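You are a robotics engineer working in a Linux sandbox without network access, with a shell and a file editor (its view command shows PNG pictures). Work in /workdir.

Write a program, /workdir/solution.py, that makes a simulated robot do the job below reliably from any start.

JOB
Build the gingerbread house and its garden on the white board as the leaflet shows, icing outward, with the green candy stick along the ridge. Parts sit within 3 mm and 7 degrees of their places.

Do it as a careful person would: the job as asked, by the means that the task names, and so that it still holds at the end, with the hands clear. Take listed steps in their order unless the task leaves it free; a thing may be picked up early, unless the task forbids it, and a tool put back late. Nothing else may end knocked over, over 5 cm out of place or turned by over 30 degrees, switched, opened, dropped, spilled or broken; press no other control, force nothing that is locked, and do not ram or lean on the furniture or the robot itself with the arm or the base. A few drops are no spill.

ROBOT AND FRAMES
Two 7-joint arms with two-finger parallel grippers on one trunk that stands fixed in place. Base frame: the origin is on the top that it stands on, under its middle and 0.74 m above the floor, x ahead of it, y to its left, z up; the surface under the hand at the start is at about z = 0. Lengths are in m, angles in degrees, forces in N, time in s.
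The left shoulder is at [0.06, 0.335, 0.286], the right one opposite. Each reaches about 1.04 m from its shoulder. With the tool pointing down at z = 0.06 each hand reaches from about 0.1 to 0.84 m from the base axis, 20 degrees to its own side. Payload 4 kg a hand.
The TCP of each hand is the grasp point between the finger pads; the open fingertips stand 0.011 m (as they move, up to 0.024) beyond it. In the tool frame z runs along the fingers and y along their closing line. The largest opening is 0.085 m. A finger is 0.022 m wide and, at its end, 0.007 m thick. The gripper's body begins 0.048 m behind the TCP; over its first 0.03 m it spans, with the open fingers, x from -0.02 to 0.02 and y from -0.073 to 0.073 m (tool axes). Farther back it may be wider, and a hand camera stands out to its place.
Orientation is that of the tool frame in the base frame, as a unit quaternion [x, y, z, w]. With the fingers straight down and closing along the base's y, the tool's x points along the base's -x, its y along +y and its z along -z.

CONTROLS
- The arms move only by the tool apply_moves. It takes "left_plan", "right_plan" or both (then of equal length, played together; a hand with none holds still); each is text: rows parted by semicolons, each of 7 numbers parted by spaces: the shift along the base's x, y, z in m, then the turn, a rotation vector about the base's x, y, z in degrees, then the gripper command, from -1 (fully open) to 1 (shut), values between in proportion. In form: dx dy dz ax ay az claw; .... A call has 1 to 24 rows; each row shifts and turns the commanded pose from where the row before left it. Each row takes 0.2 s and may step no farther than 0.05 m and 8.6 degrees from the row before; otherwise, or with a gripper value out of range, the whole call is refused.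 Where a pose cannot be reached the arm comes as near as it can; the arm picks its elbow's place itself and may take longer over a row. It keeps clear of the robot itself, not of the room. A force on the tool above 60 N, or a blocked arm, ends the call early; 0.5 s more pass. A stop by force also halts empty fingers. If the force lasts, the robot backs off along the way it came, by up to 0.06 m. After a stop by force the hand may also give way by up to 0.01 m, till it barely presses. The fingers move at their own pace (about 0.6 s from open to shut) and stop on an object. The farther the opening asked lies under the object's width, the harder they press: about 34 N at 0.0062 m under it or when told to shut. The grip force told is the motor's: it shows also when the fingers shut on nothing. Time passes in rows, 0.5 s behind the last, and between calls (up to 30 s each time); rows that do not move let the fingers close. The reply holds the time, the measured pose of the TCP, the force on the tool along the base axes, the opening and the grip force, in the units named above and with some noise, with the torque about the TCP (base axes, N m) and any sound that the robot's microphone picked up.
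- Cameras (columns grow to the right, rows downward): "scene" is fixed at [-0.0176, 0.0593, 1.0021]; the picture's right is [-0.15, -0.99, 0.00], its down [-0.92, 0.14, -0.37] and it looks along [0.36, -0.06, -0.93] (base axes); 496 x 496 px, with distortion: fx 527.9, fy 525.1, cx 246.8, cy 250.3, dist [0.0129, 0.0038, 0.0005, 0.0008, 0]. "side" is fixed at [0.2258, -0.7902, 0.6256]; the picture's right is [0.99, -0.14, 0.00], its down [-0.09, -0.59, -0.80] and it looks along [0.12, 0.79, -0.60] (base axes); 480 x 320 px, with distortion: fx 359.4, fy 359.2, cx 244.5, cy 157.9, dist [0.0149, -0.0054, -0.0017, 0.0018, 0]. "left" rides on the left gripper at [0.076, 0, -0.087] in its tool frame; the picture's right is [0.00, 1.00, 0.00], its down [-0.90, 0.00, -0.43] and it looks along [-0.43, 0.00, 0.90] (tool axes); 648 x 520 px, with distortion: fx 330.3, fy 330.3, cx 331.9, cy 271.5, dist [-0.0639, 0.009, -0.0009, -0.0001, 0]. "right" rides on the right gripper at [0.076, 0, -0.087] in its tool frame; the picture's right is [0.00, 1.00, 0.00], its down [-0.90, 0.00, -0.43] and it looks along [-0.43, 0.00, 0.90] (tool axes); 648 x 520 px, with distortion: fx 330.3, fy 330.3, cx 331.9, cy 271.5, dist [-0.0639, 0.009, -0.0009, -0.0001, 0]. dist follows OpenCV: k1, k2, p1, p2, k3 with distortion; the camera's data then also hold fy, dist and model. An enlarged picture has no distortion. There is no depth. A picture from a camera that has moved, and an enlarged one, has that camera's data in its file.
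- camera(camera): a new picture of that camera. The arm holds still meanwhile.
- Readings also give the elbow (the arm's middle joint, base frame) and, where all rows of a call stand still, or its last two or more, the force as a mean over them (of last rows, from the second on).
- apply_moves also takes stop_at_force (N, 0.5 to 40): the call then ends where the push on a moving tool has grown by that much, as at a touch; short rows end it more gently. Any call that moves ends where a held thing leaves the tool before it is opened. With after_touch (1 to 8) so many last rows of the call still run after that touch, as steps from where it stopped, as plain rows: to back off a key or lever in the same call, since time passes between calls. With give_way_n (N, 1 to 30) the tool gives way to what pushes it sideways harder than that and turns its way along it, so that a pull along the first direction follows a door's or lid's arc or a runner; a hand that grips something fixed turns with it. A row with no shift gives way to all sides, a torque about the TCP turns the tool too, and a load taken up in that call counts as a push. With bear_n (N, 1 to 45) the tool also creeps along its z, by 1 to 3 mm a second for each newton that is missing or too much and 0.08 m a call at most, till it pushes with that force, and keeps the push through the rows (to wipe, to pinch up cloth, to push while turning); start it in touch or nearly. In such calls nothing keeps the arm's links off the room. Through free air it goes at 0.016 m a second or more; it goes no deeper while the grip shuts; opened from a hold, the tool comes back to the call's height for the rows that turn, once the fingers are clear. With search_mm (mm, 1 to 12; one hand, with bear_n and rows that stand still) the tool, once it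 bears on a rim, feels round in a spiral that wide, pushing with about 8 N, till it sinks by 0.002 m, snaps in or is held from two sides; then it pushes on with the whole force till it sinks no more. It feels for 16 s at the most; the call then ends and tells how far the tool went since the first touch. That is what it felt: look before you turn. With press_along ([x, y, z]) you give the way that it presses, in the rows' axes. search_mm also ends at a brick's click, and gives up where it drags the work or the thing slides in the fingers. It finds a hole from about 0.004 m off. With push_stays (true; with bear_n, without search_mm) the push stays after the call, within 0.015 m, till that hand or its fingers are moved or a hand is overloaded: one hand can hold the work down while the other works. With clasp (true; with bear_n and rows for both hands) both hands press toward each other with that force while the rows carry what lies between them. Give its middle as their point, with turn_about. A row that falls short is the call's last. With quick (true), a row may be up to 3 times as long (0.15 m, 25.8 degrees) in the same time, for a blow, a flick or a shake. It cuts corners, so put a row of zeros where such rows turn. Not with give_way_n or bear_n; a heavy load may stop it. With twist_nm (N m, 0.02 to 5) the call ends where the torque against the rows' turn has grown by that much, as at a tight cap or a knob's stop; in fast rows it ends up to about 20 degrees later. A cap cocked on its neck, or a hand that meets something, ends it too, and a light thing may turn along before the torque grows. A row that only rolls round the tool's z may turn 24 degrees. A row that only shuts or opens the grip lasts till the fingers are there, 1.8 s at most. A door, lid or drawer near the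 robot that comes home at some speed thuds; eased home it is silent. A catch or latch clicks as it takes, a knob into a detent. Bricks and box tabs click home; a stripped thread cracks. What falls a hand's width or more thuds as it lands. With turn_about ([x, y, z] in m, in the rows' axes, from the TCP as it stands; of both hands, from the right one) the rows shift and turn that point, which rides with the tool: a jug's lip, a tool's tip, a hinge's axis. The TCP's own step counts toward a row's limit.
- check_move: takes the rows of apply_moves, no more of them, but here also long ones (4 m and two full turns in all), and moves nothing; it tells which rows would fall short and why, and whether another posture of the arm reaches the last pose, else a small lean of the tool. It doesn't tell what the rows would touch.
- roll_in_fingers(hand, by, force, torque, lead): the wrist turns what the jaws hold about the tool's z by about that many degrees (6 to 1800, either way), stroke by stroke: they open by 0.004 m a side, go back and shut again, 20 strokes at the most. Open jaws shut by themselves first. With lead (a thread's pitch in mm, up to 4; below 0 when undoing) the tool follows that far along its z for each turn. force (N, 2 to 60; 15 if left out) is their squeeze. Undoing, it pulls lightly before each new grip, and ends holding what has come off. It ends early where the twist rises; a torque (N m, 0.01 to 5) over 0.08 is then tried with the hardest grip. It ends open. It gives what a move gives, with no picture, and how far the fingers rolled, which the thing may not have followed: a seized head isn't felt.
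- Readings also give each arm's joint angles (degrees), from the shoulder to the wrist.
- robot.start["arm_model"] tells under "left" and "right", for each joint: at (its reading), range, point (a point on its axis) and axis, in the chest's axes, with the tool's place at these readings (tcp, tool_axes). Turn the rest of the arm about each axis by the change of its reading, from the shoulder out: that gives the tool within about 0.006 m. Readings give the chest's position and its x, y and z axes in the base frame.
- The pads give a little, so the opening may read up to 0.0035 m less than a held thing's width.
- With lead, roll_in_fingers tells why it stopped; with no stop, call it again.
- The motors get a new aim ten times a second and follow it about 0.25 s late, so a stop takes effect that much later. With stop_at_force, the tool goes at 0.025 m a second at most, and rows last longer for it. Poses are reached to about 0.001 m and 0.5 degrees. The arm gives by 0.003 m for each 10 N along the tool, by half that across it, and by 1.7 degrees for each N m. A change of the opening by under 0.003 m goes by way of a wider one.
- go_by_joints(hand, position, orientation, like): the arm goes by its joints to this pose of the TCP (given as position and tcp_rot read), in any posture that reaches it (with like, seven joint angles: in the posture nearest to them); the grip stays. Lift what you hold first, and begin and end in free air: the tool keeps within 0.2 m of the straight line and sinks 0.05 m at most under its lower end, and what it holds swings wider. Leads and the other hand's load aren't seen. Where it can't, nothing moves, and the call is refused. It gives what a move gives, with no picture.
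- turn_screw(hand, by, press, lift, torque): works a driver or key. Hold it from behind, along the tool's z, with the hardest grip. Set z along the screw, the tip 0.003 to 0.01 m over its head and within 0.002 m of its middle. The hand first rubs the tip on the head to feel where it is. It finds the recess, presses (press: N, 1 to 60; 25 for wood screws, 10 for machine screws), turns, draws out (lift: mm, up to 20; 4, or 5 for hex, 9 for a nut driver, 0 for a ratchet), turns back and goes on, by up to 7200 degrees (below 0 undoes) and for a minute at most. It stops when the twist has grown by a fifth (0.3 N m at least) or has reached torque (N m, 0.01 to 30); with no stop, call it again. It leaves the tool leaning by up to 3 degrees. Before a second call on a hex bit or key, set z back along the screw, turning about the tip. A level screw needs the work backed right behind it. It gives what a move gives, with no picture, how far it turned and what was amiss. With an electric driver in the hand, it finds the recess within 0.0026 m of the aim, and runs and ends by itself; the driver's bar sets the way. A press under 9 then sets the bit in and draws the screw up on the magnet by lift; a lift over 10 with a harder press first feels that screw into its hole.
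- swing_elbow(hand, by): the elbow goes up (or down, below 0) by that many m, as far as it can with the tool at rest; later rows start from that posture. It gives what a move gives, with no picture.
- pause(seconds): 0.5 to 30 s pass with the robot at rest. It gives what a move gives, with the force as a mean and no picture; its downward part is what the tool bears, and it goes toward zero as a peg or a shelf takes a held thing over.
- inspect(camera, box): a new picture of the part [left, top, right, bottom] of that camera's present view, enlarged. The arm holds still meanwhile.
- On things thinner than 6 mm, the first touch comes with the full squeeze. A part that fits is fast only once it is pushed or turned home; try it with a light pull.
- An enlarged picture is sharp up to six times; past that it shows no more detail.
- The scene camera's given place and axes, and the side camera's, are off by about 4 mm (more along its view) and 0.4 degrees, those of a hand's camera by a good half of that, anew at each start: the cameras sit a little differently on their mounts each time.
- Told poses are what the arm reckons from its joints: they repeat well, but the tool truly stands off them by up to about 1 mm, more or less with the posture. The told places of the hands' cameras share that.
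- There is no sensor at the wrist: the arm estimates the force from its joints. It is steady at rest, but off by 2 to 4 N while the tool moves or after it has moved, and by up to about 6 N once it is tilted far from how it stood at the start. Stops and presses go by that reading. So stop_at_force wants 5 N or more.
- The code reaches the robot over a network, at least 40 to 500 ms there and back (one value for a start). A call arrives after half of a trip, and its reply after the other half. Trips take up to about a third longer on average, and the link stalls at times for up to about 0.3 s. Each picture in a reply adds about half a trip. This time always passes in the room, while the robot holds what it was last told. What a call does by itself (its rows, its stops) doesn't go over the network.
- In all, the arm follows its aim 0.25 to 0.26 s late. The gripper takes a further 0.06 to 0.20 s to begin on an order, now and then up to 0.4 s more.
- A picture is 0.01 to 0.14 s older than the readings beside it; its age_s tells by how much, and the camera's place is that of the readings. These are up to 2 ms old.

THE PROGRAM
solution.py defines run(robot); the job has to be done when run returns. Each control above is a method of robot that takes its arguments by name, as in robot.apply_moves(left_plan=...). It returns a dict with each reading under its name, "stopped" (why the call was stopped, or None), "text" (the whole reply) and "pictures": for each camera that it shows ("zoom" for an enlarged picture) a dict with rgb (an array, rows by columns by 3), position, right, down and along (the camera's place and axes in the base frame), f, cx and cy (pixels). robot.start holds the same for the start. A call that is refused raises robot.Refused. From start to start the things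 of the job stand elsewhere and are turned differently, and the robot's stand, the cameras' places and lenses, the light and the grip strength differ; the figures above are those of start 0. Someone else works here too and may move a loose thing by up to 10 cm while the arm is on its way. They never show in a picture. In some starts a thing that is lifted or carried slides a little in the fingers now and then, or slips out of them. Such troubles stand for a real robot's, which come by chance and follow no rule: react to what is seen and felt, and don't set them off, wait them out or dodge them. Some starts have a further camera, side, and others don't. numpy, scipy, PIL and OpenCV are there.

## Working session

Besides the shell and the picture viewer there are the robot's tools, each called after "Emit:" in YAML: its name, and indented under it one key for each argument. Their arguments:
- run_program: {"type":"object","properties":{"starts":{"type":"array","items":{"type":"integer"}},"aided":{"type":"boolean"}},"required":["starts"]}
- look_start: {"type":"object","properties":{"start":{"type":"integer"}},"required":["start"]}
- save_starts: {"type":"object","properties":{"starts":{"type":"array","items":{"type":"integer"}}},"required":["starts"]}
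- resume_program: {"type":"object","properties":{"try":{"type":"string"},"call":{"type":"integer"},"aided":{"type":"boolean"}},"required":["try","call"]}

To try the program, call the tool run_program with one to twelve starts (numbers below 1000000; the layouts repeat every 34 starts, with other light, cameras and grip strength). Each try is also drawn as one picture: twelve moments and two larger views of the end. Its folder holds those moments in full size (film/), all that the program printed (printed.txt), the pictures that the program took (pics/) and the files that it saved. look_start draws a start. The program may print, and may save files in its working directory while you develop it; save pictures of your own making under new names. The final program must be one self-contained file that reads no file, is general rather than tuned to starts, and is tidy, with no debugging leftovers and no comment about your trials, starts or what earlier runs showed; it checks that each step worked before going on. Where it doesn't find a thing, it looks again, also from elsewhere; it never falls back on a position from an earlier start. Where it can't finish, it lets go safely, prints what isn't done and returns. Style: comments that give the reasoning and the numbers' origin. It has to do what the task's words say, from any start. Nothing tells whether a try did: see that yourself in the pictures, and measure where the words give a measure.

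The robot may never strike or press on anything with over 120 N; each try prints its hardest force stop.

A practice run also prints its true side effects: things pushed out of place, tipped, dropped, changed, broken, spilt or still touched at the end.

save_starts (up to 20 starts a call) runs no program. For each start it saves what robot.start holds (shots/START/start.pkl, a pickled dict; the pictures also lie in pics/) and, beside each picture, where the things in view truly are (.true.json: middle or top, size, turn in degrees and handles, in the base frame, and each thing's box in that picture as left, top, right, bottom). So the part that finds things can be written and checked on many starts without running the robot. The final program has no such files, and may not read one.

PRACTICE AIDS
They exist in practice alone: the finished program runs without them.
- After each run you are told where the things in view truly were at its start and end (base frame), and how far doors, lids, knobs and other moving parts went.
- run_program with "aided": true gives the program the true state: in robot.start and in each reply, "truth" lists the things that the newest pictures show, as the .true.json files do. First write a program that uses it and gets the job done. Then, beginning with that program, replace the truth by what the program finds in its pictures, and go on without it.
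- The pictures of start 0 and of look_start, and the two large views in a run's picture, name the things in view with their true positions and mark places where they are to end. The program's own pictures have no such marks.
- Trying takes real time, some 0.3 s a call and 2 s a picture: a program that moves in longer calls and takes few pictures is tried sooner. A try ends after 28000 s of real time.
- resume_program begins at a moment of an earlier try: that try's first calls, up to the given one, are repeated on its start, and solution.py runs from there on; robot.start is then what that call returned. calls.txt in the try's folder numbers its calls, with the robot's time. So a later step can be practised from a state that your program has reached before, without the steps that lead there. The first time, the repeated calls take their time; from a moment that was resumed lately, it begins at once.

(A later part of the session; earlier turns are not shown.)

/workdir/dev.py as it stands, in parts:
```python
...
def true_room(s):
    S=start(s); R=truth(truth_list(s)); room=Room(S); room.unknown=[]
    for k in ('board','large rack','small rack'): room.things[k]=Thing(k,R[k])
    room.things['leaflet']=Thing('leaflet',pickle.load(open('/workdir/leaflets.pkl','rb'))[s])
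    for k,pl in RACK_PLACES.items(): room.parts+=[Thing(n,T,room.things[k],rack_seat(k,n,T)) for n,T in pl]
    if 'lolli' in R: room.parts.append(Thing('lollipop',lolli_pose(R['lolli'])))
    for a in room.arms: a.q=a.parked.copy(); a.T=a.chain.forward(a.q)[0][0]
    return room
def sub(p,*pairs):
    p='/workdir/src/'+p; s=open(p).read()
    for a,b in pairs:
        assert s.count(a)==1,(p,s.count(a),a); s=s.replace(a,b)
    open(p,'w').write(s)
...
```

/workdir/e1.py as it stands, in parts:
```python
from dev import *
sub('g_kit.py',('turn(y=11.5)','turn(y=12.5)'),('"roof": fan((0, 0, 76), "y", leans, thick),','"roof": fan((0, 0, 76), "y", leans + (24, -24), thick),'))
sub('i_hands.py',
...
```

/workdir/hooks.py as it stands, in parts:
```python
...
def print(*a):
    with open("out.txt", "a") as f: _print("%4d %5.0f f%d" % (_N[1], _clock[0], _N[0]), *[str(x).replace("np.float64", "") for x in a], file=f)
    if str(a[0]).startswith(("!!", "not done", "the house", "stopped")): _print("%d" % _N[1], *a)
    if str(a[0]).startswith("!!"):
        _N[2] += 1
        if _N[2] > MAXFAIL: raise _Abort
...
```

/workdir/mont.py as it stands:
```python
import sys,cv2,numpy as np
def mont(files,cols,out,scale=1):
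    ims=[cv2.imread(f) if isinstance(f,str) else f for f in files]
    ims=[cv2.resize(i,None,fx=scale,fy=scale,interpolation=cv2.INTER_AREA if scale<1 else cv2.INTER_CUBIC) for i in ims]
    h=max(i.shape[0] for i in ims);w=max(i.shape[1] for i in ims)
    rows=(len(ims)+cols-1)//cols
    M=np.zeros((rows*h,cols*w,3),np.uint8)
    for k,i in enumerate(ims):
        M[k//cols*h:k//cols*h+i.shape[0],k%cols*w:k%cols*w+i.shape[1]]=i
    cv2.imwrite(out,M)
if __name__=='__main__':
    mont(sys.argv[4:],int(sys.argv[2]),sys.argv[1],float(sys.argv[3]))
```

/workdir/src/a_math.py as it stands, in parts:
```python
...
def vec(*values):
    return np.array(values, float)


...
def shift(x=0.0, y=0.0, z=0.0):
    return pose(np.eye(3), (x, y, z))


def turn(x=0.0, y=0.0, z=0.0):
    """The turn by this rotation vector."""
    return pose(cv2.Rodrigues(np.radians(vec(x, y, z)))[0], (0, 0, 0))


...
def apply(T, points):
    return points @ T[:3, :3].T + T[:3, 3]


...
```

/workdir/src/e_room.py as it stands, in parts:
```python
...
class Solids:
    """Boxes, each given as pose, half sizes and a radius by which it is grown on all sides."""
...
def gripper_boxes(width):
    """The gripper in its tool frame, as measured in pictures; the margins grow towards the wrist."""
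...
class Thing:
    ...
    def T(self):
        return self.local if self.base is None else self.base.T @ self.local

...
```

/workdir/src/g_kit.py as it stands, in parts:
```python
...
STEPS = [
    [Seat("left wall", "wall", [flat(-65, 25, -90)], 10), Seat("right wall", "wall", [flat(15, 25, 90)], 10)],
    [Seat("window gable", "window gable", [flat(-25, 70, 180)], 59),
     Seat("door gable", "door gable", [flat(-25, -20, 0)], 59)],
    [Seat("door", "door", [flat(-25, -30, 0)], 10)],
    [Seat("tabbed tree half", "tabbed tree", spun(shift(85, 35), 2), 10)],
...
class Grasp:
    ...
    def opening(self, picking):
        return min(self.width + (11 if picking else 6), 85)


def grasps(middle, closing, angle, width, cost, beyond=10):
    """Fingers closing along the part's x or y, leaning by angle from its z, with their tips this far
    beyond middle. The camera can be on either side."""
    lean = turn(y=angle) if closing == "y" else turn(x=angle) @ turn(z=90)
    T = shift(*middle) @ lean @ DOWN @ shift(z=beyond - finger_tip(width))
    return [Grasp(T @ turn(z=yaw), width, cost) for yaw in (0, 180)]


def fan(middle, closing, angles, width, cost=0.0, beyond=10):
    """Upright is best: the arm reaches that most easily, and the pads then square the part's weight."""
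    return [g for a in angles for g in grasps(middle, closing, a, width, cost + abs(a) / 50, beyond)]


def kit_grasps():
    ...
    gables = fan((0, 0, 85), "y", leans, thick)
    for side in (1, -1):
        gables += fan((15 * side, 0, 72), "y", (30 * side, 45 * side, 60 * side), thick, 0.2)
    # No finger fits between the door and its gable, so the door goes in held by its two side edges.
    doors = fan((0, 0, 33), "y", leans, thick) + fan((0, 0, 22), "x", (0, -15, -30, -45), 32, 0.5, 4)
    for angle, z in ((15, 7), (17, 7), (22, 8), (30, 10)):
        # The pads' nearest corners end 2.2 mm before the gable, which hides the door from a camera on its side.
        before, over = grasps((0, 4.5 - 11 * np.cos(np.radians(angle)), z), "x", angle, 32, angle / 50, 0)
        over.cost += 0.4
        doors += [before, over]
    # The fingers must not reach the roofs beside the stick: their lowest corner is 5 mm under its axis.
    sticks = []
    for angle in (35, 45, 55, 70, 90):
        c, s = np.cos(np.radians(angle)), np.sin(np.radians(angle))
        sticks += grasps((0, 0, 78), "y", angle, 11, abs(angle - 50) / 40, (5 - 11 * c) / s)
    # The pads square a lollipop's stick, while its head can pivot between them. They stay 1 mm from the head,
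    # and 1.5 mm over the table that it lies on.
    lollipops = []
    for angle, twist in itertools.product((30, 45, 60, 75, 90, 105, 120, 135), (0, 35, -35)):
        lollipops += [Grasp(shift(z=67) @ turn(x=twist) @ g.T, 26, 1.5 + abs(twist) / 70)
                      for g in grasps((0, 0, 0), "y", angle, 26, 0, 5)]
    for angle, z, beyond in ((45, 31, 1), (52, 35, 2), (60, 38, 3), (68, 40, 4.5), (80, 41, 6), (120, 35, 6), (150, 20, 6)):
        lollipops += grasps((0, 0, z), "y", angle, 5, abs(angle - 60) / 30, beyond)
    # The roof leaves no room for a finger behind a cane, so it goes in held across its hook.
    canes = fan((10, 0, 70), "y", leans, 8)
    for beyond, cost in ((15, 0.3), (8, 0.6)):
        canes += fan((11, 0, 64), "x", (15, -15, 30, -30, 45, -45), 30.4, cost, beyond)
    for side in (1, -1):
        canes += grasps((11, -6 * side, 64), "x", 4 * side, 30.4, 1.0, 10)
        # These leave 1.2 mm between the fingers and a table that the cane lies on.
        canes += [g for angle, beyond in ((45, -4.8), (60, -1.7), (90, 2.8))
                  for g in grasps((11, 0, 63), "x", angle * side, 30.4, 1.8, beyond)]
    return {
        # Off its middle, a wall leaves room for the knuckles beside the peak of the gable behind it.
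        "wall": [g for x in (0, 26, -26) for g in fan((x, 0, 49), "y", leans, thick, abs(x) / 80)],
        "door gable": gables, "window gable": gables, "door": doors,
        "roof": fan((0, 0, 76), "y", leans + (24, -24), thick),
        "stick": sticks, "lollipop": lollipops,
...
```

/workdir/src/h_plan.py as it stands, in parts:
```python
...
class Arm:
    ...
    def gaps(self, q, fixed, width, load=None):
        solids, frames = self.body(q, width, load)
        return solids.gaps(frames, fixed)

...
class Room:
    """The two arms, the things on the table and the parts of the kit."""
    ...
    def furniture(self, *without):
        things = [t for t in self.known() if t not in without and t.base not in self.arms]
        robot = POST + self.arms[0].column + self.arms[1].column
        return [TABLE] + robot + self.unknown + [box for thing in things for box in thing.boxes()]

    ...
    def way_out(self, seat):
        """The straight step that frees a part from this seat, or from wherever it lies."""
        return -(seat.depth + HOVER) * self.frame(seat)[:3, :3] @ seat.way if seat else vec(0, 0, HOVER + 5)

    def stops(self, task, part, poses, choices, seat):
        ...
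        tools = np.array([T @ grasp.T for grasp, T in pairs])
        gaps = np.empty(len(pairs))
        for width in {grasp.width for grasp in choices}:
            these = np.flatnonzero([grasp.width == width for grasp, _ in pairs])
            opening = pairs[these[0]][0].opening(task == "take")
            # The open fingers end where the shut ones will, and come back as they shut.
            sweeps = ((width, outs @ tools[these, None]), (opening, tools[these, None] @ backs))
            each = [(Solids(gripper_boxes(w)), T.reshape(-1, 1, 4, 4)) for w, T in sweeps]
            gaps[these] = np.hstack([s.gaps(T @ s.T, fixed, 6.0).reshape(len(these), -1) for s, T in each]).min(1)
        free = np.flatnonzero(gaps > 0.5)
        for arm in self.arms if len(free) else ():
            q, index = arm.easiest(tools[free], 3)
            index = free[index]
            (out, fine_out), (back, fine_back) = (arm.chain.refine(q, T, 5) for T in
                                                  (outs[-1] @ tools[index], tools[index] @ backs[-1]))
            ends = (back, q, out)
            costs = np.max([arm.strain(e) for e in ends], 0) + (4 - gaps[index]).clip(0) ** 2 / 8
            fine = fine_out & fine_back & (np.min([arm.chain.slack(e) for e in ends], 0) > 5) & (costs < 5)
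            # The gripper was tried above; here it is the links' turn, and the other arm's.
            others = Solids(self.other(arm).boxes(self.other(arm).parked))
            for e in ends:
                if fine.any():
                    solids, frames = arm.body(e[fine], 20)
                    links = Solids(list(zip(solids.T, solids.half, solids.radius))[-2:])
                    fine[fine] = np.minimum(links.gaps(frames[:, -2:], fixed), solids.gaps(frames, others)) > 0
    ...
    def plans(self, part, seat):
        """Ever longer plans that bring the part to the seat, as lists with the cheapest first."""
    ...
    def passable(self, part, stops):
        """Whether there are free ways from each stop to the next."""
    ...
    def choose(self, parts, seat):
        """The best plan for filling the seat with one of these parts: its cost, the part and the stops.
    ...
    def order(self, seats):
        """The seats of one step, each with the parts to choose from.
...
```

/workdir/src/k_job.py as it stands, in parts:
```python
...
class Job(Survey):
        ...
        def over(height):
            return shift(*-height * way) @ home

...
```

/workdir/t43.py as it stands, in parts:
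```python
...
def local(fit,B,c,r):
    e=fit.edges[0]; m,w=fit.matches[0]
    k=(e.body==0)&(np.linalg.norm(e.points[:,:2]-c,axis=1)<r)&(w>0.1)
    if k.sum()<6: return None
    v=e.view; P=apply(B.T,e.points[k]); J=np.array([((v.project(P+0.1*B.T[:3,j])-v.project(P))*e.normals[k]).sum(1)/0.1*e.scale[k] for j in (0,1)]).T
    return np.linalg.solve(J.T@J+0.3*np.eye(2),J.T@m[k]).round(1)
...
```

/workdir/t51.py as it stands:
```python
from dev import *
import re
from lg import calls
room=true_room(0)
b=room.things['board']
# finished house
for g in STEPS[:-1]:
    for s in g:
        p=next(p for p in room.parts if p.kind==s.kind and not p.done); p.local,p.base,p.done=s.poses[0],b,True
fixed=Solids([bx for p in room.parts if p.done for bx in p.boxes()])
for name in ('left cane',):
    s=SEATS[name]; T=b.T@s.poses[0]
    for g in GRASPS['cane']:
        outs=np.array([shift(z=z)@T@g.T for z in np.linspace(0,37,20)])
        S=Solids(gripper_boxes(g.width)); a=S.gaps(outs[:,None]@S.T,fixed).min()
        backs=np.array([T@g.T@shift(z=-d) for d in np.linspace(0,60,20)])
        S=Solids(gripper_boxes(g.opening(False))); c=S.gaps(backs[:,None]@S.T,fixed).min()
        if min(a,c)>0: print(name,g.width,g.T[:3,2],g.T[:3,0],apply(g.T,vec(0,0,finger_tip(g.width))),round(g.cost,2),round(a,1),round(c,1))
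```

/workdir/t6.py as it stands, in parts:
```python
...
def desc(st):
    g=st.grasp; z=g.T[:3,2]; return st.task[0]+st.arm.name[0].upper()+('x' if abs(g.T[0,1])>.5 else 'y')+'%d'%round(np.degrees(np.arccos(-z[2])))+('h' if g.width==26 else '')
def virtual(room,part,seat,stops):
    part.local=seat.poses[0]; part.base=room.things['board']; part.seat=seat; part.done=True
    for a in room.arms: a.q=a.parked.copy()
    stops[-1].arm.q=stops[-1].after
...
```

```bash
cd /workdir && export OMP_NUM_THREADS=1 && cp -r src bak/src_7 && python - <<'P'
from dev import sub
sub('g_kit.py',
('''    # The roof leaves no room for a finger behind a cane, so it goes in held across its hook.
    canes = fan((10, 0, 70), "y", leans, 8)
    for beyond, cost in ((15, 0.3), (8, 0.6)):
        canes += fan((11, 0, 64), "x", (15, -15, 30, -30, 45, -45), 30.4, cost, beyond)
    for side in (1, -1):
        canes += grasps((11, -6 * side, 64), "x", 4 * side, 30.4, 1.0, 10)
''','''    # The roof leaves no room for a finger behind a cane, so it goes in held across its hook. The pads then
    # reach only 6 mm past its middle, which keeps them 8 mm from the roof.
    canes = fan((10, 0, 70), "y", leans, 8)
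    for side in (1, -1):
        for angle, beyond in ((10, 8), (20, 8), (30, 7), (45, 6)):
            middle = apply(shift(11, 0, 63.5) @ turn(x=angle * side), vec(0, -5 * side, 0))
            canes += grasps(middle, "x", angle * side, 30.4, 0.3 + angle / 50, beyond)
'''),
('''        over.cost += 0.4
''','''        over.cost += 2
'''),
('''        return min(self.width + (11 if picking else 6), 85)''',
'''        return min(self.width + (6 if not picking else 20 if self.width > 31 else 11), 85)'''))
sub('h_plan.py',
('fixed, 6.0).reshape','fixed, 7.0).reshape'),
('+ (4 - gaps[index]).clip(0) ** 2 / 8','+ (4 - gaps[index]).clip(0) ** 2 / 12 + (7 - gaps[index]) / 8'))
P
python t51.py
cat > t61.py <<'P'
from dev import *
from t6 import desc,virtual
def gap(room,part,stop):
    fixed=Solids(room.furniture(part,room.things['board'])[1:]); g=stop.grasp
    outs=np.array([shift(*d)@stop.T@g.T for d in np.linspace(0,room.way_out(stop.seat),10)])
    S=Solids(gripper_boxes(g.width)); a=S.gaps(outs[:,None]@S.T,fixed).min()
    backs=np.array([stop.T@g.T@shift(z=-d) for d in np.linspace(0,60,10)])
    S=Solids(gripper_boxes(g.opening(False))); return min(a,S.gaps(backs[:,None]@S.T,fixed).min())
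for s in map(int,sys.argv[1:]):
    room=true_room(s); board=room.things['board']; line=f'{s}:'; t=time.time()
    for step_ in STEPS:
        for seat,ps in room.order(step_):
            ps=[p for p in ps if not p.done]
            if not ps: line+=' none'; continue
            try:
                c,part,stops=room.choose(ps,seat); g=gap(room,part,stops[-1])
                extra=''
                if seat.name=='door': extra='B' if stops[-1].grasp.cost>2 else ''
                if c>5.5 or len(stops)>2 or g<5 and seat.kind in ('cane','fence','lollipop','wall') or extra: line+=f' [{seat.name[:9]} {c:.1f} '+','.join(desc(x) for x in stops[1::2])+f' g{g:.0f}{extra}]'
                virtual(room,part,seat,stops)
            except Failed as e:
                line+=f' !!{seat.name}'; ps[0].local=seat.poses[0]; ps[0].base=board; ps[0].seat=seat; ps[0].done=True
    print(line,'%.0fs'%(time.time()-t),flush=True)
P
(python t61.py $(seq 0 2 33) > o1.txt 2>&1 &) ; (python t61.py $(seq 1 2 33) > o2.txt 2>&1 &); sleep 1
```

```text
left cane 30.4 [ 0.   -0.17 -0.98] [-0.   -0.98  0.17] [11.    3.53 54.75] 0.5 5.1 6.1
left cane 30.4 [ 0.   -0.17 -0.98] [-0.    0.98 -0.17] [11.    3.53 54.75] 0.5 5.1 6.1
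left cane 30.4 [ 0.   -0.34 -0.94] [-0.   -0.94  0.34] [11.    1.96 54.27] 0.7 7.7 7.9
left cane 30.4 [ 0.   -0.34 -0.94] [-0.    0.94 -0.34] [11.    1.96 54.27] 0.7 7.7 7.9
left cane 30.4 [ 0.   -0.5  -0.87] [-0.   -0.87  0.5 ] [11.    0.83 54.94] 0.9 7.8 8.1
left cane 30.4 [ 0.   -0.5  -0.87] [-0.    0.87 -0.5 ] [11.    0.83 54.94] 0.9 7.8 8.1
left cane 30.4 [ 0.   -0.71 -0.71] [-0.   -0.71  0.71] [11.   -0.71 55.72] 1.2 8.3 8.7
left cane 30.4 [ 0.   -0.71 -0.71] [-0.    0.71 -0.71] [11.   -0.71 55.72] 1.2 8.3 8.7
left cane 30.4 [ 0.   -0.71 -0.71] [-0.   -0.71  0.71] [11.    3.39 66.39] 1.8 12.4 12.9
left cane 30.4 [ 0.   -0.71 -0.71] [-0.    0.71 -0.71] [11.    3.39 66.39] 1.8 12.4 12.9
left cane 30.4 [ 0.   -0.87 -0.5 ] [-0.   -0.5   0.87] [11.    1.47 63.85] 1.8 11.5 11.5
left cane 30.4 [ 0.   -0.87 -0.5 ] [-0.    0.5  -0.87] [11.    1.47 63.85] 1.8 11.5 11.5
left cane 30.4 [ 0. -1. -0.] [-0. -0.  1.] [11.  -2.8 63. ] 1.8 3.0 3.0
left cane 30.4 [ 0. -1. -0.] [-0.  0. -1.] [11.  -2.8 63. ] 1.8 3.0 3.0
```

```bash
cd /workdir && ls runs | tail -16; cat e1.py | head -60; for d in runs/031_*; do echo $d; grep -v -e refit -e found -e examine -e calib $d/out.txt | cut -c1-150 | head -40; done; grep -h "grip 32" runs/030_*/out.txt runs/029_*/out.txt | cut -c1-60 | head -60
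```

```text
029_start107
030_start102
030_start108
030_start109
030_start110
030_start111
030_start112
030_start113
030_start114
030_start115
030_start116
031_start102
031_start110
031_start111
031_start114
999_start0
from dev import *
sub('g_kit.py',('turn(y=11.5)','turn(y=12.5)'),('"roof": fan((0, 0, 76), "y", leans, thick),','"roof": fan((0, 0, 76), "y", leans + (24, -24), thick),'))
sub('i_hands.py',
('''        left = "left the tool" in (reply.get("stopped") or "")
        for arm in (arm for arm in self.room.arms if arm.load):
            if left and arm.name + "_plan" in arguments or arm.width < arm.held_width - (0.4 if arm.grip < 1.2 else 2.5):
                arm.load.lose()
                arm.load = None
                raise Failed("it slipped out of the fingers")
            if arm.grip > 15 and arm.load.kind not in LYING and arm.width < 2 * PLATE:
                arm.load.flatten(arm.width - 0.25)
                arm.held_width = arm.width
        return reply
''','''        return reply

    def watch(self, arm, alarmed):
        """Makes sure after a move that the arm still has its load. A light grip can read as none, so the camera decides."""
        part, before = arm.load, arm.load.local
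        if arm.grip > 15 and part.kind not in LYING and 2 < arm.width < 2 * PLATE:
            part.flatten(arm.width - 0.25)
            arm.held_width = arm.width
        gone = arm.width < arm.held_width - 2.5
        if not gone and arm.grip < min(1.2, arm.held_grip / 2) + 0.8 * alarmed:
            gone = self.refit([self.look(arm)], gripped(part, 3, 3), 0) < 0.6
            part.local, arm.held_grip = before, 0.0
        if gone:
            part.lose()
            arm.load = None
            raise Failed("it slipped out of the fingers")
'''),
('''        for k in range(0, len(poses) - 1, 24):
            stopped = self.call("apply_moves", **self.plan(arm, poses[k:k + 25]), **options)["stopped"]
            if stopped:
                return stopped
        return None
''','''        while len(poses) > 1:
            stopped = self.call("apply_moves", **self.plan(arm, poses[:25]), **options)["stopped"]
            alarmed = "left the tool" in (stopped or "")
            if arm.load:
                self.watch(arm, alarmed)
            if stopped and not alarmed:
                return stopped
            nearest = 1 + np.argmin([sum(apart(arm.T, T)) for T in poses[1:25]])
            poses = [arm.T] + poses[nearest:] if alarmed else poses[24:]
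        return None
'''),
('''        The fingers press with 3 to 5 N for each mm that they are sent under the thing's width. Sent under
        6 mm they come with the full squeeze, so a plate is held with the 2 to 6 N that 6 mm give.
        """
        opening = arm.width
        for attempt in range(4):
            asked = max(width - 2.6 - 0.7 * attempt, 6.0) if soft and width > 6.2 else max(width - 6, 0)
            if attempt:
                self.fingers(arm, opening)
            self.fingers(arm, asked)
            print(" grip", width, round(arm.width, 1), arm.grip)
            if arm.grip > (2.3 if asked == 6 else 5) or asked == 0:
                break
        if asked == 6 and arm.grip > 15:
            self.fingers(arm, 0)  # the plate is flattened now, and would fall out of 6 mm
runs/031_start102
  25    66 f10 scene [-3.2  2.5  6.8  0.1  0.7  0.1] [(1.0), (1.0), (0.91), (0.92)] [ 3.4 -0.3 -1.5  0.1 -4.  -3.2  7.6 -9.1]
  30    79 f11 lollipop [ 319. -382.   13.] 0.3 [-0.89 -0.44  0.13] [ 0.4 -0.4 -0.2  0.3 -1.7  2.7] [  1.   253.45]
  41   103 f12 EXP door -2 2.6 20 32.0 1.1 30.7 4.9 30.7 5.1
  45   107 f12 EXP door 1 2.6 11 32.0 1.0 30.7 4.6 30.7 4.4
  49   112 f12 EXP door -2 1.4 20 32.0 1.2 31.1 2.1 31.1 2.7
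  53   117 f12 EXP door 1 1.4 11 32.0 1.1 31.4 0.9 31.4 1.6
  57   121 f12 EXP door 1 2.0 5 32.0 1.1 30.0 28.6 35.2 0.1
  61   125 f12 EXP door 0 2.0 11 31.2 1.2 29.6 0.7 29.6 1.0
  65   130 f12 EXP door 0 2.0 20 31.2 1.1 29.6 0.7 29.6 0.3
  69   134 f12 EXP door 1 1.4 5 29.9 1.1 28.9 1.7 28.9 1.5
  73   139 f12 EXP door -2 1.4 20 29.9 1.1 29.2 0.9 29.2 0.8
  77   143 f12 EXP door -2 2.6 5 29.9 1.1 28.5 4.5 28.5 4.5
  81   148 f12 EXP door 0 2.0 11 29.9 1.1 28.9 2.1 28.9 2.3
  85   152 f12 EXP door 2 2.0 20 29.9 1.3 28.9 3.4 28.9 3.4
  89   156 f12 EXP door 0 2.6 20 29.9 1.1 28.5 3.8 28.5 3.5
  94   163 f12 EXP door 0 2.0 11 29.9 3.0 28.1 0.9 28.1 1.1
  98   167 f12 EXP door -2 2.0 20 29.9 1.1 28.5 1.0 28.5 0.2
 102   172 f12 EXP door -1 2.6 5 28.8 1.1 27.8 4.5 27.8 4.0
 106   176 f12 EXP door -2 2.6 5 28.8 1.1 27.8 3.9 27.8 4.3
 110   180 f12 EXP door 0 2.6 11 28.8 1.2 27.8 4.8 27.8 4.2
 114   185 f12 EXP door 1 2.0 20 28.8 1.2 27.8 2.0 27.8 2.1
 119   192 f12 EXP door -2 2.6 20 28.8 3.0 27.4 1.2 27.4 1.4
 123   196 f12 EXP door 0 2.6 5 28.8 1.1 26.6 3.2 26.6 2.3
 127   200 f12 EXP door -2 1.4 5 28.8 1.1 27.8 0.5 27.8 0.2
 140   222 f13 EXP fence 2 2.6 11 56.0 1.7 49.6 24.2 53.3 0.0
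 144   227 f13 EXP fence -1 1.4 11 50.8 1.2 51.1 6.7 51.1 6.3
 148   231 f13 EXP fence 2 1.4 11 50.8 1.1 51.1 4.9 51.1 4.9
 152   236 f13 EXP fence -2 1.4 5 50.8 1.1 50.3 13.6 50.0 3.2
 156   240 f13 EXP fence 0 2.0 20 50.8 1.3 50.0 3.2 50.0 4.1
 160   245 f13 EXP fence 0 2.0 20 50.8 1.2 50.0 4.1 50.0 4.1
 164   249 f13 EXP fence 0 2.0 5 50.8 1.0 50.0 3.9 50.0 4.1
 168   254 f13 EXP fence 0 2.6 20 50.8 1.6 54.4 0.1 49.2 1.7
 172   259 f13 EXP fence 0 1.4 20 50.8 1.2 49.2 1.4 49.6 1.4
 176   263 f13 EXP fence -1 2.6 11 50.8 1.0 48.8 2.1 48.8 1.9
 180   268 f13 EXP fence 0 2.0 11 50.8 1.2 49.2 1.2 49.2 1.5
 184   272 f13 EXP fence 0 2.0 5 50.8 1.1 49.2 0.7 49.2 0.7
 188   277 f13 EXP fence -2 1.4 20 50.8 1.1 49.6 1.5 49.6 1.1
 192   282 f13 EXP fence 0 2.6 20 50.8 1.3 48.8 1.3 49.2 1.6
 196   286 f13 EXP fence 1 2.6 20 50.8 1.2 48.8 2.3 48.8 2.8
 200   291 f13 EXP fence -2 1.4 5 50.8 1.1 49.6 1.0 49.6 0.3
runs/031_start110
  24    58 f10 scene [-3.5  8.4  4.7  0.3  0.1 -0.8] [(1.0), (0.99), (1.0), (1.0)] [-1.2 -0.3  0.6 -4.7 -0.7  1.2 -3.6 -3.3]
  29    68 f11 lollipop [  16. -181.   13.] 0.3 [-0.93 -0.33  0.13] [-0.  -0.1 -0.1  0.6 -1.5  1.7] [  1.  253.2]
  42    92 f12 EXP door -2 1.4 20 32.0 2.6 31.3 0.0 31.3 0.1
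  46    96 f12 EXP door -2 2.6 20 31.6 0.9 29.7 1.8 29.7 1.7
  50   100 f12 EXP door 0 2.6 11 31.6 0.9 29.7 2.7 29.7 2.8
  54   104 f12 EXP door 0 2.0 5 31.6 0.9 29.9 0.8 29.9 1.0
  58   108 f12 EXP door -1 1.4 11 31.6 0.9 29.9 0.8 29.9 0.6
  62   112 f12 EXP door 0 2.0 11 31.6 0.9 29.9 0.2 29.9 0.7
  66   116 f12 EXP door 0 2.6 20 31.6 1.2 29.7 1.5 29.7 1.9
  70   120 f12 EXP door -1 1.4 5 31.6 1.0 30.8 0.0 30.8 0.0
  74   125 f12 EXP door 0 1.4 5 31.1 1.9 29.9 0.1 29.9 0.1
  78   128 f12 EXP door 2 2.0 5 30.2 1.0 29.2 5.6 29.2 5.5
  82   132 f12 EXP door -1 1.4 11 30.2 1.0 29.7 2.6 29.7 2.8
  86   136 f12 EXP door 0 2.6 11 30.2 1.0 29.2 4.8 29.2 4.4
  90   140 f12 EXP door 2 2.6 20 30.2 1.2 28.8 6.7 28.8 6.7
  95   146 f12 EXP door 0 2.0 5 30.2 2.7 28.3 1.4 28.3 1.4
  99   150 f12 EXP door 0 1.4 11 30.2 1.0 28.8 0.6 28.8 0.9
 103   154 f12 EXP door 0 2.6 11 30.2 0.9 28.3 2.4 28.3 1.9
 107   158 f12 EXP door 0 2.6 5 30.2 1.0 28.3 2.6 28.3 2.8
 111   162 f12 EXP door -2 2.6 11 30.2 1.0 28.3 1.3 28.3 1.3
 115   166 f12 EXP door 0 2.6 5 30.2 1.1 28.3 2.6 28.3 2.0
 119   170 f12 EXP door 0 2.6 20 30.2 1.1 28.3 2.9 28.3 2.2
 123   174 f12 EXP door -2 2.0 20 30.2 1.1 28.8 1.4 28.8 0.8
 127   178 f12 EXP door 1 2.6 20 30.2 1.1 28.3 2.6 28.3 2.1
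 139   192 f13 EXP fence 0 1.4 5 56.0 1.0 55.7 0.3 55.7 0.7
 144   198 f13 EXP fence -1 2.0 20 56.0 2.9 54.7 0.7 54.7 0.7
 148   202 f13 EXP fence 1 2.0 11 56.0 0.9 54.5 2.0 54.5 1.9
 152   206 f13 EXP fence 0 2.0 20 56.0 0.9 54.7 0.6 54.7 1.4
 156   210 f13 EXP fence -2 2.6 20 56.0 1.1 53.6 4.4 53.6 5.3
 160   214 f13 EXP fence 1 2.6 20 56.0 1.1 54.1 1.9 54.1 2.3
 165   219 f13 EXP fence 1 2.6 11 56.0 2.6 54.1 0.8 54.1 0.9
 169   223 f13 EXP fence 1 1.4 5 56.0 1.0 55.2 0.3 55.2 0.6
 173   227 f13 EXP fence -2 2.6 5 56.0 1.0 54.1 2.3 54.1 2.8
 177   231 f13 EXP fence 2 1.4 11 56.0 1.0 55.2 0.1 54.7 1.0
 181   235 f13 EXP fence -1 1.4 5 56.0 1.0 55.2 0.0 55.2 0.1
 185   239 f13 EXP fence -1 2.0 5 55.5 1.0 54.5 1.1 54.5 0.8
 189   243 f13 EXP fence -2 1.4 5 55.5 0.9 54.5 0.9 54.5 0.4
 193   246 f13 EXP fence -1 2.0 5 55.5 1.0 54.1 1.6 54.1 1.5
 198   252 f13 EXP fence 2 2.6 5 55.5 3.0 52.9 4.7 52.9 4.2
 202   256 f13 EXP fence 0 2.0 11 55.5 0.9 54.1 1.2 54.1 1.1
runs/031_start111
  25    63 f10 scene [ 1.9 10.1  1.9  0.5  0.2 -0.4] [(1.0), (1.0), (0.93), (1.0)] [ 1.7 -0.5  6.7 -4.2  0.5 -1.3  4.2 -4.2]
  32    76 f11 lollipop [137. -15.  13.] 0.3 [ 0.08 -0.98  0.16] [ 0.1 -0.9 -0.1 -0.1 -1.1  1.6] [  1.   232.94]
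  43    98 f12 EXP door 0 2.6 20 32.0 1.2 31.2 3.2 31.2 3.5
  47   102 f12 EXP door 0 2.6 20 32.0 1.0 30.7 5.0 30.7 5.0
  51   106 f12 EXP door -1 2.0 20 32.0 1.0 30.7 8.4 31.2 2.8
  55   111 f12 EXP door -2 2.6 5 32.0 1.0 30.7 4.8 30.7 5.0
  59   115 f12 EXP door -2 2.6 20 32.0 1.0 31.7 3.9 31.7 3.9
  64   121 f12 EXP door -2 1.4 5 32.0 2.8 31.2 2.3 31.2 2.6
  68   125 f12 EXP door 0 2.6 20 32.0 1.2 31.2 3.9 31.2 4.5
  72   129 f12 EXP door -1 1.4 5 32.0 1.1 31.7 1.2 31.7 1.4
  76   134 f12 EXP door -2 1.4 5 32.0 1.0 31.7 2.2 31.7 1.9
  80   138 f12 EXP door 1 2.0 11 32.0 1.1 31.2 2.2 31.2 2.5
  84   142 f12 EXP door 1 2.6 20 32.0 1.3 31.2 3.8 31.2 3.6
  88   147 f12 EXP door 2 2.6 11 32.0 1.7 31.2 2.8 31.2 3.1
  92   152 f12 EXP door -2 2.0 5 32.0 1.0 31.2 2.2 31.2 2.7
  96   156 f12 EXP door 0 2.6 5 32.0 1.0 31.2 3.8 31.2 4.1
 100   160 f12 EXP door 2 2.6 20 32.0 1.0 31.7 3.3 31.7 3.1
 105   166 f12 EXP door -1 1.4 11 32.0 2.9 31.2 2.2 31.2 2.4
 109   170 f12 EXP door 0 1.4 11 32.0 1.1 31.2 2.4 31.2 2.7
 113   175 f12 EXP door 0 2.0 20 32.0 1.0 31.2 2.4 31.2 2.1
 117   179 f12 EXP door -2 1.4 11 32.0 1.2 31.7 2.5 31.7 2.5
 121   183 f12 EXP door -2 2.0 5 32.0 1.1 31.7 2.4 31.7 2.9
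 125   188 f12 EXP door -1 2.6 11 32.0 1.1 31.2 3.2 31.2 3.5
 129   192 f12 EXP door 0 2.6 5 32.0 1.0 30.7 5.5 31.2 3.7
 141   208 f13 EXP fence 2 1.4 20 56.0 1.6 63.7 2.5 55.2 0.9
 145   212 f13 EXP fence 0 2.0 11 56.0 1.1 55.2 1.7 55.2 1.9
 149   216 f13 EXP fence -1 1.4 5 56.0 1.1 55.7 1.0 55.7 1.3
 153   220 f13 EXP fence 0 1.4 20 56.0 1.1 55.2 1.2 55.2 1.3
 157   225 f13 EXP fence 2 2.0 5 56.0 1.1 55.2 1.8 55.2 2.1
 161   229 f13 EXP fence -1 2.6 11 56.0 1.1 54.1 8.2 54.4 2.5
 165   233 f13 EXP fence -1 2.0 20 56.0 1.3 54.7 1.2 54.7 0.5
 169   238 f13 EXP fence 1 1.4 20 56.0 1.2 55.2 0.9 55.2 1.1
 173   242 f13 EXP fence 1 2.6 5 56.0 1.0 54.4 2.2 54.4 2.4
 177   246 f13 EXP fence 0 2.6 11 56.0 1.0 54.4 2.8 54.4 3.1
 181   251 f13 EXP fence 2 1.4 20 56.0 1.3 54.7 1.0 54.7 1.0
 185   256 f13 EXP fence 2 2.6 20 56.0 1.2 54.4 1.0 54.4 2.2
 189   260 f13 EXP fence 0 2.6 11 56.0 1.0 54.4 2.0 54.4 2.1
 193   264 f13 EXP fence 0 2.6 11 56.0 1.0 54.4 2.5 54.4 2.3
 197   269 f13 EXP fence 0 2.6 20 56.0 1.2 54.4 2.3 54.4 2.3
 201   273 f13 EXP fence 0 2.0 11 56.0 1.0 53.6 13.4 55.2 1.2
runs/031_start114
  25    62 f10 scene [-3.8  8.   1.   0.2  0.2  0.5] [(1.0), (0.98), (1.0), (1.0)] [-4.8  3.4 -1.4  0.4 -6.  -5.   2.2 -6. ]
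  30    72 f11 lollipop [ 59. 123.  13.] 0.3 [-0.86  0.49  0.14] [-0.1  0.1 -0.2 -0.1 -1.3  0.3] [  1.   244.93]
  41    93 f12 EXP door -2 2.0 11 32.0 1.0 31.3 2.5 31.3 2.8
  45    97 f12 EXP door 0 2.0 5 32.0 1.0 31.3 2.3 31.3 2.4
  49   102 f12 EXP door -1 2.0 11 32.0 1.0 31.3 2.3 31.3 2.7
  53   106 f12 EXP door 1 2.6 5 32.0 1.4 31.3 3.5 31.3 3.7
  57   110 f12 EXP door 0 1.4 20 32.0 1.2 31.6 1.5 31.6 1.2
  61   114 f12 EXP door 0 1.4 5 32.0 1.1 31.6 1.6 31.6 2.3
  65   119 f12 EXP door -2 1.4 11 32.0 1.1 31.3 2.6 31.3 1.4
  69   123 f12 EXP door 2 2.0 5 32.0 1.0 31.6 1.9 31.3 2.0
  73   127 f12 EXP door 0 1.4 11 32.0 1.0 31.3 1.6 31.3 2.0
  77   131 f12 EXP door 0 2.6 11 32.0 1.0 31.3 3.8 31.3 3.6
  81   136 f12 EXP door 1 2.6 20 32.0 1.8 31.3 4.1 31.3 3.3
  85   140 f12 EXP door -2 2.6 5 32.0 1.0 31.3 2.6 31.3 2.4
  90   146 f12 EXP door 0 1.4 11 32.0 2.9 31.3 2.2 31.3 1.9
  94   150 f12 EXP door 1 2.0 11 32.0 1.0 31.3 2.3 31.6 1.8
  98   154 f12 EXP door 2 2.6 5 32.0 1.0 31.3 3.9 31.3 3.5
 102   158 f12 EXP door 2 1.4 5 32.0 1.1 31.3 2.0 31.3 2.1
 106   162 f12 EXP door 1 1.4 5 32.0 1.0 31.3 1.6 31.3 2.7
 110   166 f12 EXP door 1 2.0 20 32.0 1.2 31.3 2.3 31.3 1.6
 114   170 f12 EXP door -1 2.6 5 32.0 1.2 31.3 3.8 31.3 3.6
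 118   175 f12 EXP door 1 2.6 20 32.0 1.2 31.3 2.6 31.3 3.5
 122   179 f12 EXP door 1 2.6 20 32.0 1.2 31.3 2.9 31.3 4.0
 126   183 f12 EXP door -1 1.4 20 32.0 1.2 31.6 1.4 31.6 1.2
 138   198 f13 EXP fence 0 2.6 5 56.0 1.0 54.8 2.7 54.8 2.3
 142   203 f13 EXP fence -1 1.4 20 56.0 1.2 55.1 1.6 55.1 1.3
 146   207 f13 EXP fence 0 1.4 11 56.0 1.0 55.6 1.5 55.6 1.1
 150   211 f13 EXP fence -2 2.6 20 56.0 1.0 54.8 2.5 54.8 2.2
 154   215 f13 EXP fence 1 2.6 5 56.0 1.1 55.1 2.2 55.1 2.7
 158   219 f13 EXP fence 0 2.6 5 56.0 1.0 54.8 2.3 54.8 2.4
 162   224 f13 EXP fence 1 1.4 11 56.0 1.2 55.1 0.4 55.1 0.7
 166   228 f13 EXP fence 2 2.0 5 56.0 1.0 55.1 1.3 55.1 1.5
 170   232 f13 EXP fence 0 1.4 20 56.0 1.2 55.6 0.9 55.6 1.3
 174   236 f13 EXP fence 1 2.6 11 56.0 1.2 54.8 2.9 54.8 2.7
 178   240 f13 EXP fence -1 1.4 5 56.0 1.0 55.1 1.6 55.6 1.7
 182   245 f13 EXP fence 1 2.6 20 56.0 1.2 54.8 3.0 54.8 3.2
 186   249 f13 EXP fence -2 1.4 11 56.0 1.0 55.1 1.3 55.1 1.0
 190   253 f13 EXP fence 0 2.0 5 56.0 1.2 55.1 2.2 55.1 2.2
 194   257 f13 EXP fence 1 2.0 20 56.0 1.0 55.1 2.0 55.1 2.5
 198   261 f13 EXP fence -1 2.0 5 56.0 1.0 55.1 1.9 55.1 2.3
 125   242 f41  grip 32 30.6 31.4 1.6
 127   245 f41  grip 32 30.4 31.1 3.3
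 159   329 f48  grip 32 30.6 31.6 1.5
 161   331 f48  grip 32 30.4 31.6 1.8
 163   334 f48  grip 32 30.2 31.6 2.2
 165   336 f48  grip 32 30.0 31.6 1.9
 167   339 f48  grip 32 29.8 30.8 7.3
 186   362 f73  grip 32 30.6 44.4 0.2
 188   364 f73  grip 32 30.4 31.1 2.0
 190   367 f73  grip 32 30.2 31.1 2.3
 129   231 f41  grip 32 30.6 31.3 3.1
 149   259 f48  grip 32 30.6 29.2 26.8
 142   290 f47  grip 32 30.6 31.7 2.0
 144   292 f47  grip 32 30.4 31.7 1.6
 146   294 f47  grip 32 30.2 31.2 1.3
 148   296 f47  grip 32 30.0 31.2 2.1
 150   299 f47  grip 32 29.8 31.2 1.7
 152   301 f47  grip 32 29.6 31.2 2.7
 192   390 f60  grip 32 30.6 30.1 20.6
 127   230 f41  grip 32 30.6 31.3 2.0
 129   232 f41  grip 32 30.4 31.3 3.1
 155   272 f53  grip 32 30.6 31.6 1.7
 157   274 f53  grip 32 30.4 31.6 1.9
 159   276 f53  grip 32 30.2 30.8 7.6
 153   307 f48  grip 32 30.6 31.6 1.5
 155   309 f48  grip 32 30.4 31.6 1.9
 157   311 f48  grip 32 30.2 31.6 2.3
 189   360 f61  grip 32 30.6 31.6 1.7
 191   362 f61  grip 32 30.4 31.6 2.2
 193   364 f61  grip 32 30.2 31.3 2.5
 151   273 f48  grip 32 30.6 31.2 2.6
 149   281 f48  grip 32 30.6 31.5 1.5
 151   283 f48  grip 32 30.4 31.2 2.4
 180   329 f61  grip 32 30.6 31.2 3.2
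 228   409 f86  grip 32 30.6 30.7 0.1
 230   412 f86  grip 32 30.4 30.7 0.1
 232   414 f86  grip 32 30.2 30.5 1.4
 234   416 f86  grip 32 30.0 30.7 0.5
 236   418 f86  grip 32 29.8 30.5 1.9
 238   420 f86  grip 32 29.6 30.5 2.6
 147   294 f54  grip 32 30.7 6.5
 189   369 f74  grip 32 30.7 10.4
 123   241 f41  grip 32 30.8 6.2
 119   238 f41  grip 32 30.7 4.7
 121   240 f41  grip 32 30.7 6.8
 165   324 f56  grip 32 31.2 4.4
 167   326 f56  grip 32 30.8 6.4
 200   380 f73  grip 32 31.2 4.6
 202   382 f73  grip 32 30.8 6.6
 132   288 f46  grip 32 30.9 6.6
 138   278 f51  grip 32 30.4 13.1
 125   252 f41  grip 32 32.8 1.3
 127   255 f41  grip 32 28.8 0.2
 129   257 f41  grip 32 28.4 2.0
 131   260 f41  grip 32 28.1 0.5
 158   356 f55  grip 32 30.7 5.8
```

```bash
cd /workdir && cat o1.txt o2.txt | sort -n | cut -c1-260
```

```text
0: 11s
1: [door 5.0 lLy45,lRx30 g3] 10s
2: 11s
3: 11s
4: [door 7.6 lLx15,lRx15 g1] 39s
5: [door 5.2 lLy30,lLx30 g3] 21s
6: [door 4.7 lRy30,lRx15 g1] 14s
7: [door 4.0 lRy15,lLx30 g3] [right can 4.3 lLy45,lLx20 g8] 23s
8: [door 5.4 lLx0,lLx15 g1] [lollipop 5.4 lLy75h,lRy60 g15] 21s
10: 18s
```

```bash
cd /workdir && export OMP_NUM_THREADS=1 && sleep 240; cat o1.txt o2.txt | sort -n | cut -c1-260
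```

```text
0: 11s
1: [door 5.0 lLy45,lRx30 g3] 10s
2: 11s
3: 11s
4: [door 7.6 lLx15,lRx15 g1] 39s
5: [door 5.2 lLy30,lLx30 g3] 21s
6: [door 4.7 lRy30,lRx15 g1] 14s
7: [door 4.0 lRy15,lLx30 g3] [right can 4.3 lLy45,lLx20 g8] 23s
8: [door 5.4 lLx0,lLx15 g1] [lollipop 5.4 lLy75h,lRy60 g15] 21s
9: 106s
10: 18s
11: [door 6.7 lLy15,lLx15 g1] 16s
12: [door 5.0 lLy0,lLx15 g1] 14s
13: [door 7.3 lRy30,lRx15 g1] 18s
14: [door 4.8 lRy45,lLx30 g3] [right can 2.7 lLy0,lLx20 g8] 21s
15: [door 5.4 lLy0,lLx15 g1] 17s
16: [right can 2.3 lRy0,lRx10 g5] 22s
17: [door 6.8 lLy15,lLx15 g1] 15s
18: [door 9.1 lRx45,lRx30 g3] [left fenc 2.9 lLy0 g1] 21s
19: [door 5.4 lLy45,lLx30 g3] 20s
20: [door 6.9 lLx15,lRx15 g1B] 18s
21: [door 4.9 lLy30,lRx15 g1] 13s
22: [door 6.1 lLy15,lRx30 g3] 15s
23: [door 4.6 lRy45,lRx30 g3] 16s
25: [door 7.2 lLx15,lLx30 g3] [right can 3.6 lRx30,lLx20 g8] 17s
27: [door 5.2 lLx15,lRx15 g1] [lollipop 3.6 lRy66h g4] 14s
29: [door 4.7 lRy45,lLx30 g3] 10s
31: [door 5.0 lLy0,lLx15 g1] [left fenc 2.4 lLy0 g1] 10s
33: 19s
```

```bash
cd /workdir && export OMP_NUM_THREADS=1 && ps aux | grep t61 | head -3; cat o1.txt | tail -5 | cut -c1-260; cat > t62.py <<'P'
from dev import *
from t6 import desc,virtual
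import cProfile,pstats
s=int(sys.argv[1]); room=true_room(s)
for step_ in STEPS:
    t=time.time(); o=room.order(step_); t1=time.time()-t
    for seat,ps in o:
        t=time.time(); ps=[p for p in ps if not p.done]
        c,part,stops=room.choose(ps,seat); print(seat.name,round(t1,1),round(time.time()-t,1),round(c,1),[desc(x) for x in stops],flush=True); virtual(room,part,seat,stops)
P
timeout 200 python t62.py 9
```

```text
agent    10604  0.0  0.0   4320  2700 ?        S    06:00   0:00 grep t61
14: [door 4.8 lRy45,lLx30 g3] [right can 2.7 lLy0,lLx20 g8] 21s
16: [right can 2.3 lRy0,lRx10 g5] 22s
18: [door 9.1 lRx45,lRx30 g3] [left fenc 2.9 lLy0 g1] 21s
20: [door 6.9 lLx15,lRx15 g1B] 18s
22: [door 6.1 lLy15,lRx30 g3] 15s
left wall 2.8 0.2 1.6 ['tRy15', 'lRy15']
right wall 2.8 0.2 1.0 ['tRy30', 'lRy30']
window gable 0.0 0.1 1.1 ['tLy15', 'lLy15']
door gable 0.0 0.1 1.2 ['tRy15', 'lRy15']
door 0.0 2.5 5.3 ['tLx15', 'lLx15']
tabbed tree half 0.0 0.2 0.3 ['tLy0', 'lLy0']
pointed tree half 0.0 0.1 1.2 ['tLy0', 'lLy0']
left roof 1.4 0.2 0.5 ['tLy0', 'lLy0']
right roof 1.4 0.2 2.8 ['tLy0', 'lLy0']
candy stick 0.0 0.2 1.4 ['tRy45', 'lRy45']
left fence 1.8 0.3 1.7 ['tRy15', 'lRy15']
right fence 1.8 0.2 1.8 ['tLy15', 'lLy15']
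left cane 83.7 4.8 1.7 ['tRx20', 'lRx20']
right cane 83.7 7.7 2.4 ['tLx10', 'lLx10']
lollipop 83.7 0.5 2.7 ['tLy45h', 'lLy45h']
```

```bash
cd /workdir && export OMP_NUM_THREADS=1 && cat > t63.py <<'P'
from dev import *
from t6 import desc,virtual
s=int(sys.argv[1]); room=true_room(s)
for g in STEPS[:-1]:
    for seat in g:
        p=next(p for p in room.parts if p.kind==seat.kind and not p.done); p.local,p.base,p.done,p.seat=seat.poses[0],room.things['board'],True,seat
old=Room.passable
def pas(self,part,stops):
    t=time.time(); r=old(self,part,stops); print('   passable',r,round(time.time()-t,1),[desc(x) for x in stops],flush=True); return r
Room.passable=pas
for seat in STEPS[-1][:2]:
  for p in [p for p in room.parts if p.kind=='cane']:
    t=time.time()
    for k,pl in enumerate(room.plans(p,seat)):
        print(seat.name,p.local[1,3],k,round(time.time()-t,1),[(round(c,1),','.join(desc(x) for x in st)) for c,st in pl[:2]],flush=True)
        if pl and pl[0][0]<4: break
    if pl: room.passable(p,pl[0][1])
P
timeout 250 python t63.py 24; tail -3 o1.txt
```

```text
left cane -50.0 0 0.1 [(np.float64(3.5), 'tLx45,lLx45'), (np.float64(3.5), 'tLx45,lLx45')]
   passable False 3.3 ['tLx45', 'lLx45']
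left cane 10.0 0 0.1 [(np.float64(2.8), 'tLx45,lLx45'), (np.float64(2.8), 'tLx45,lLx45')]
   passable False 3.2 ['tLx45', 'lLx45']
right cane -50.0 0 0.1 []
right cane -50.0 1 0.6 []
right cane -50.0 2 1.1 []
right cane -50.0 3 1.6 []
right cane 10.0 0 0.1 []
right cane 10.0 1 0.6 []
right cane 10.0 2 1.1 []
right cane 10.0 3 1.6 []
22: [door 6.1 lLy15,lRx30 g3] 15s
24: [door 6.2 lRy30,lLx15 g1] !!left cane !!right cane 200s
26: [door 4.6 lRy45,lRx30 g3] [lollipop 6.2 lLy120h,lRy60 g15] 21s
```

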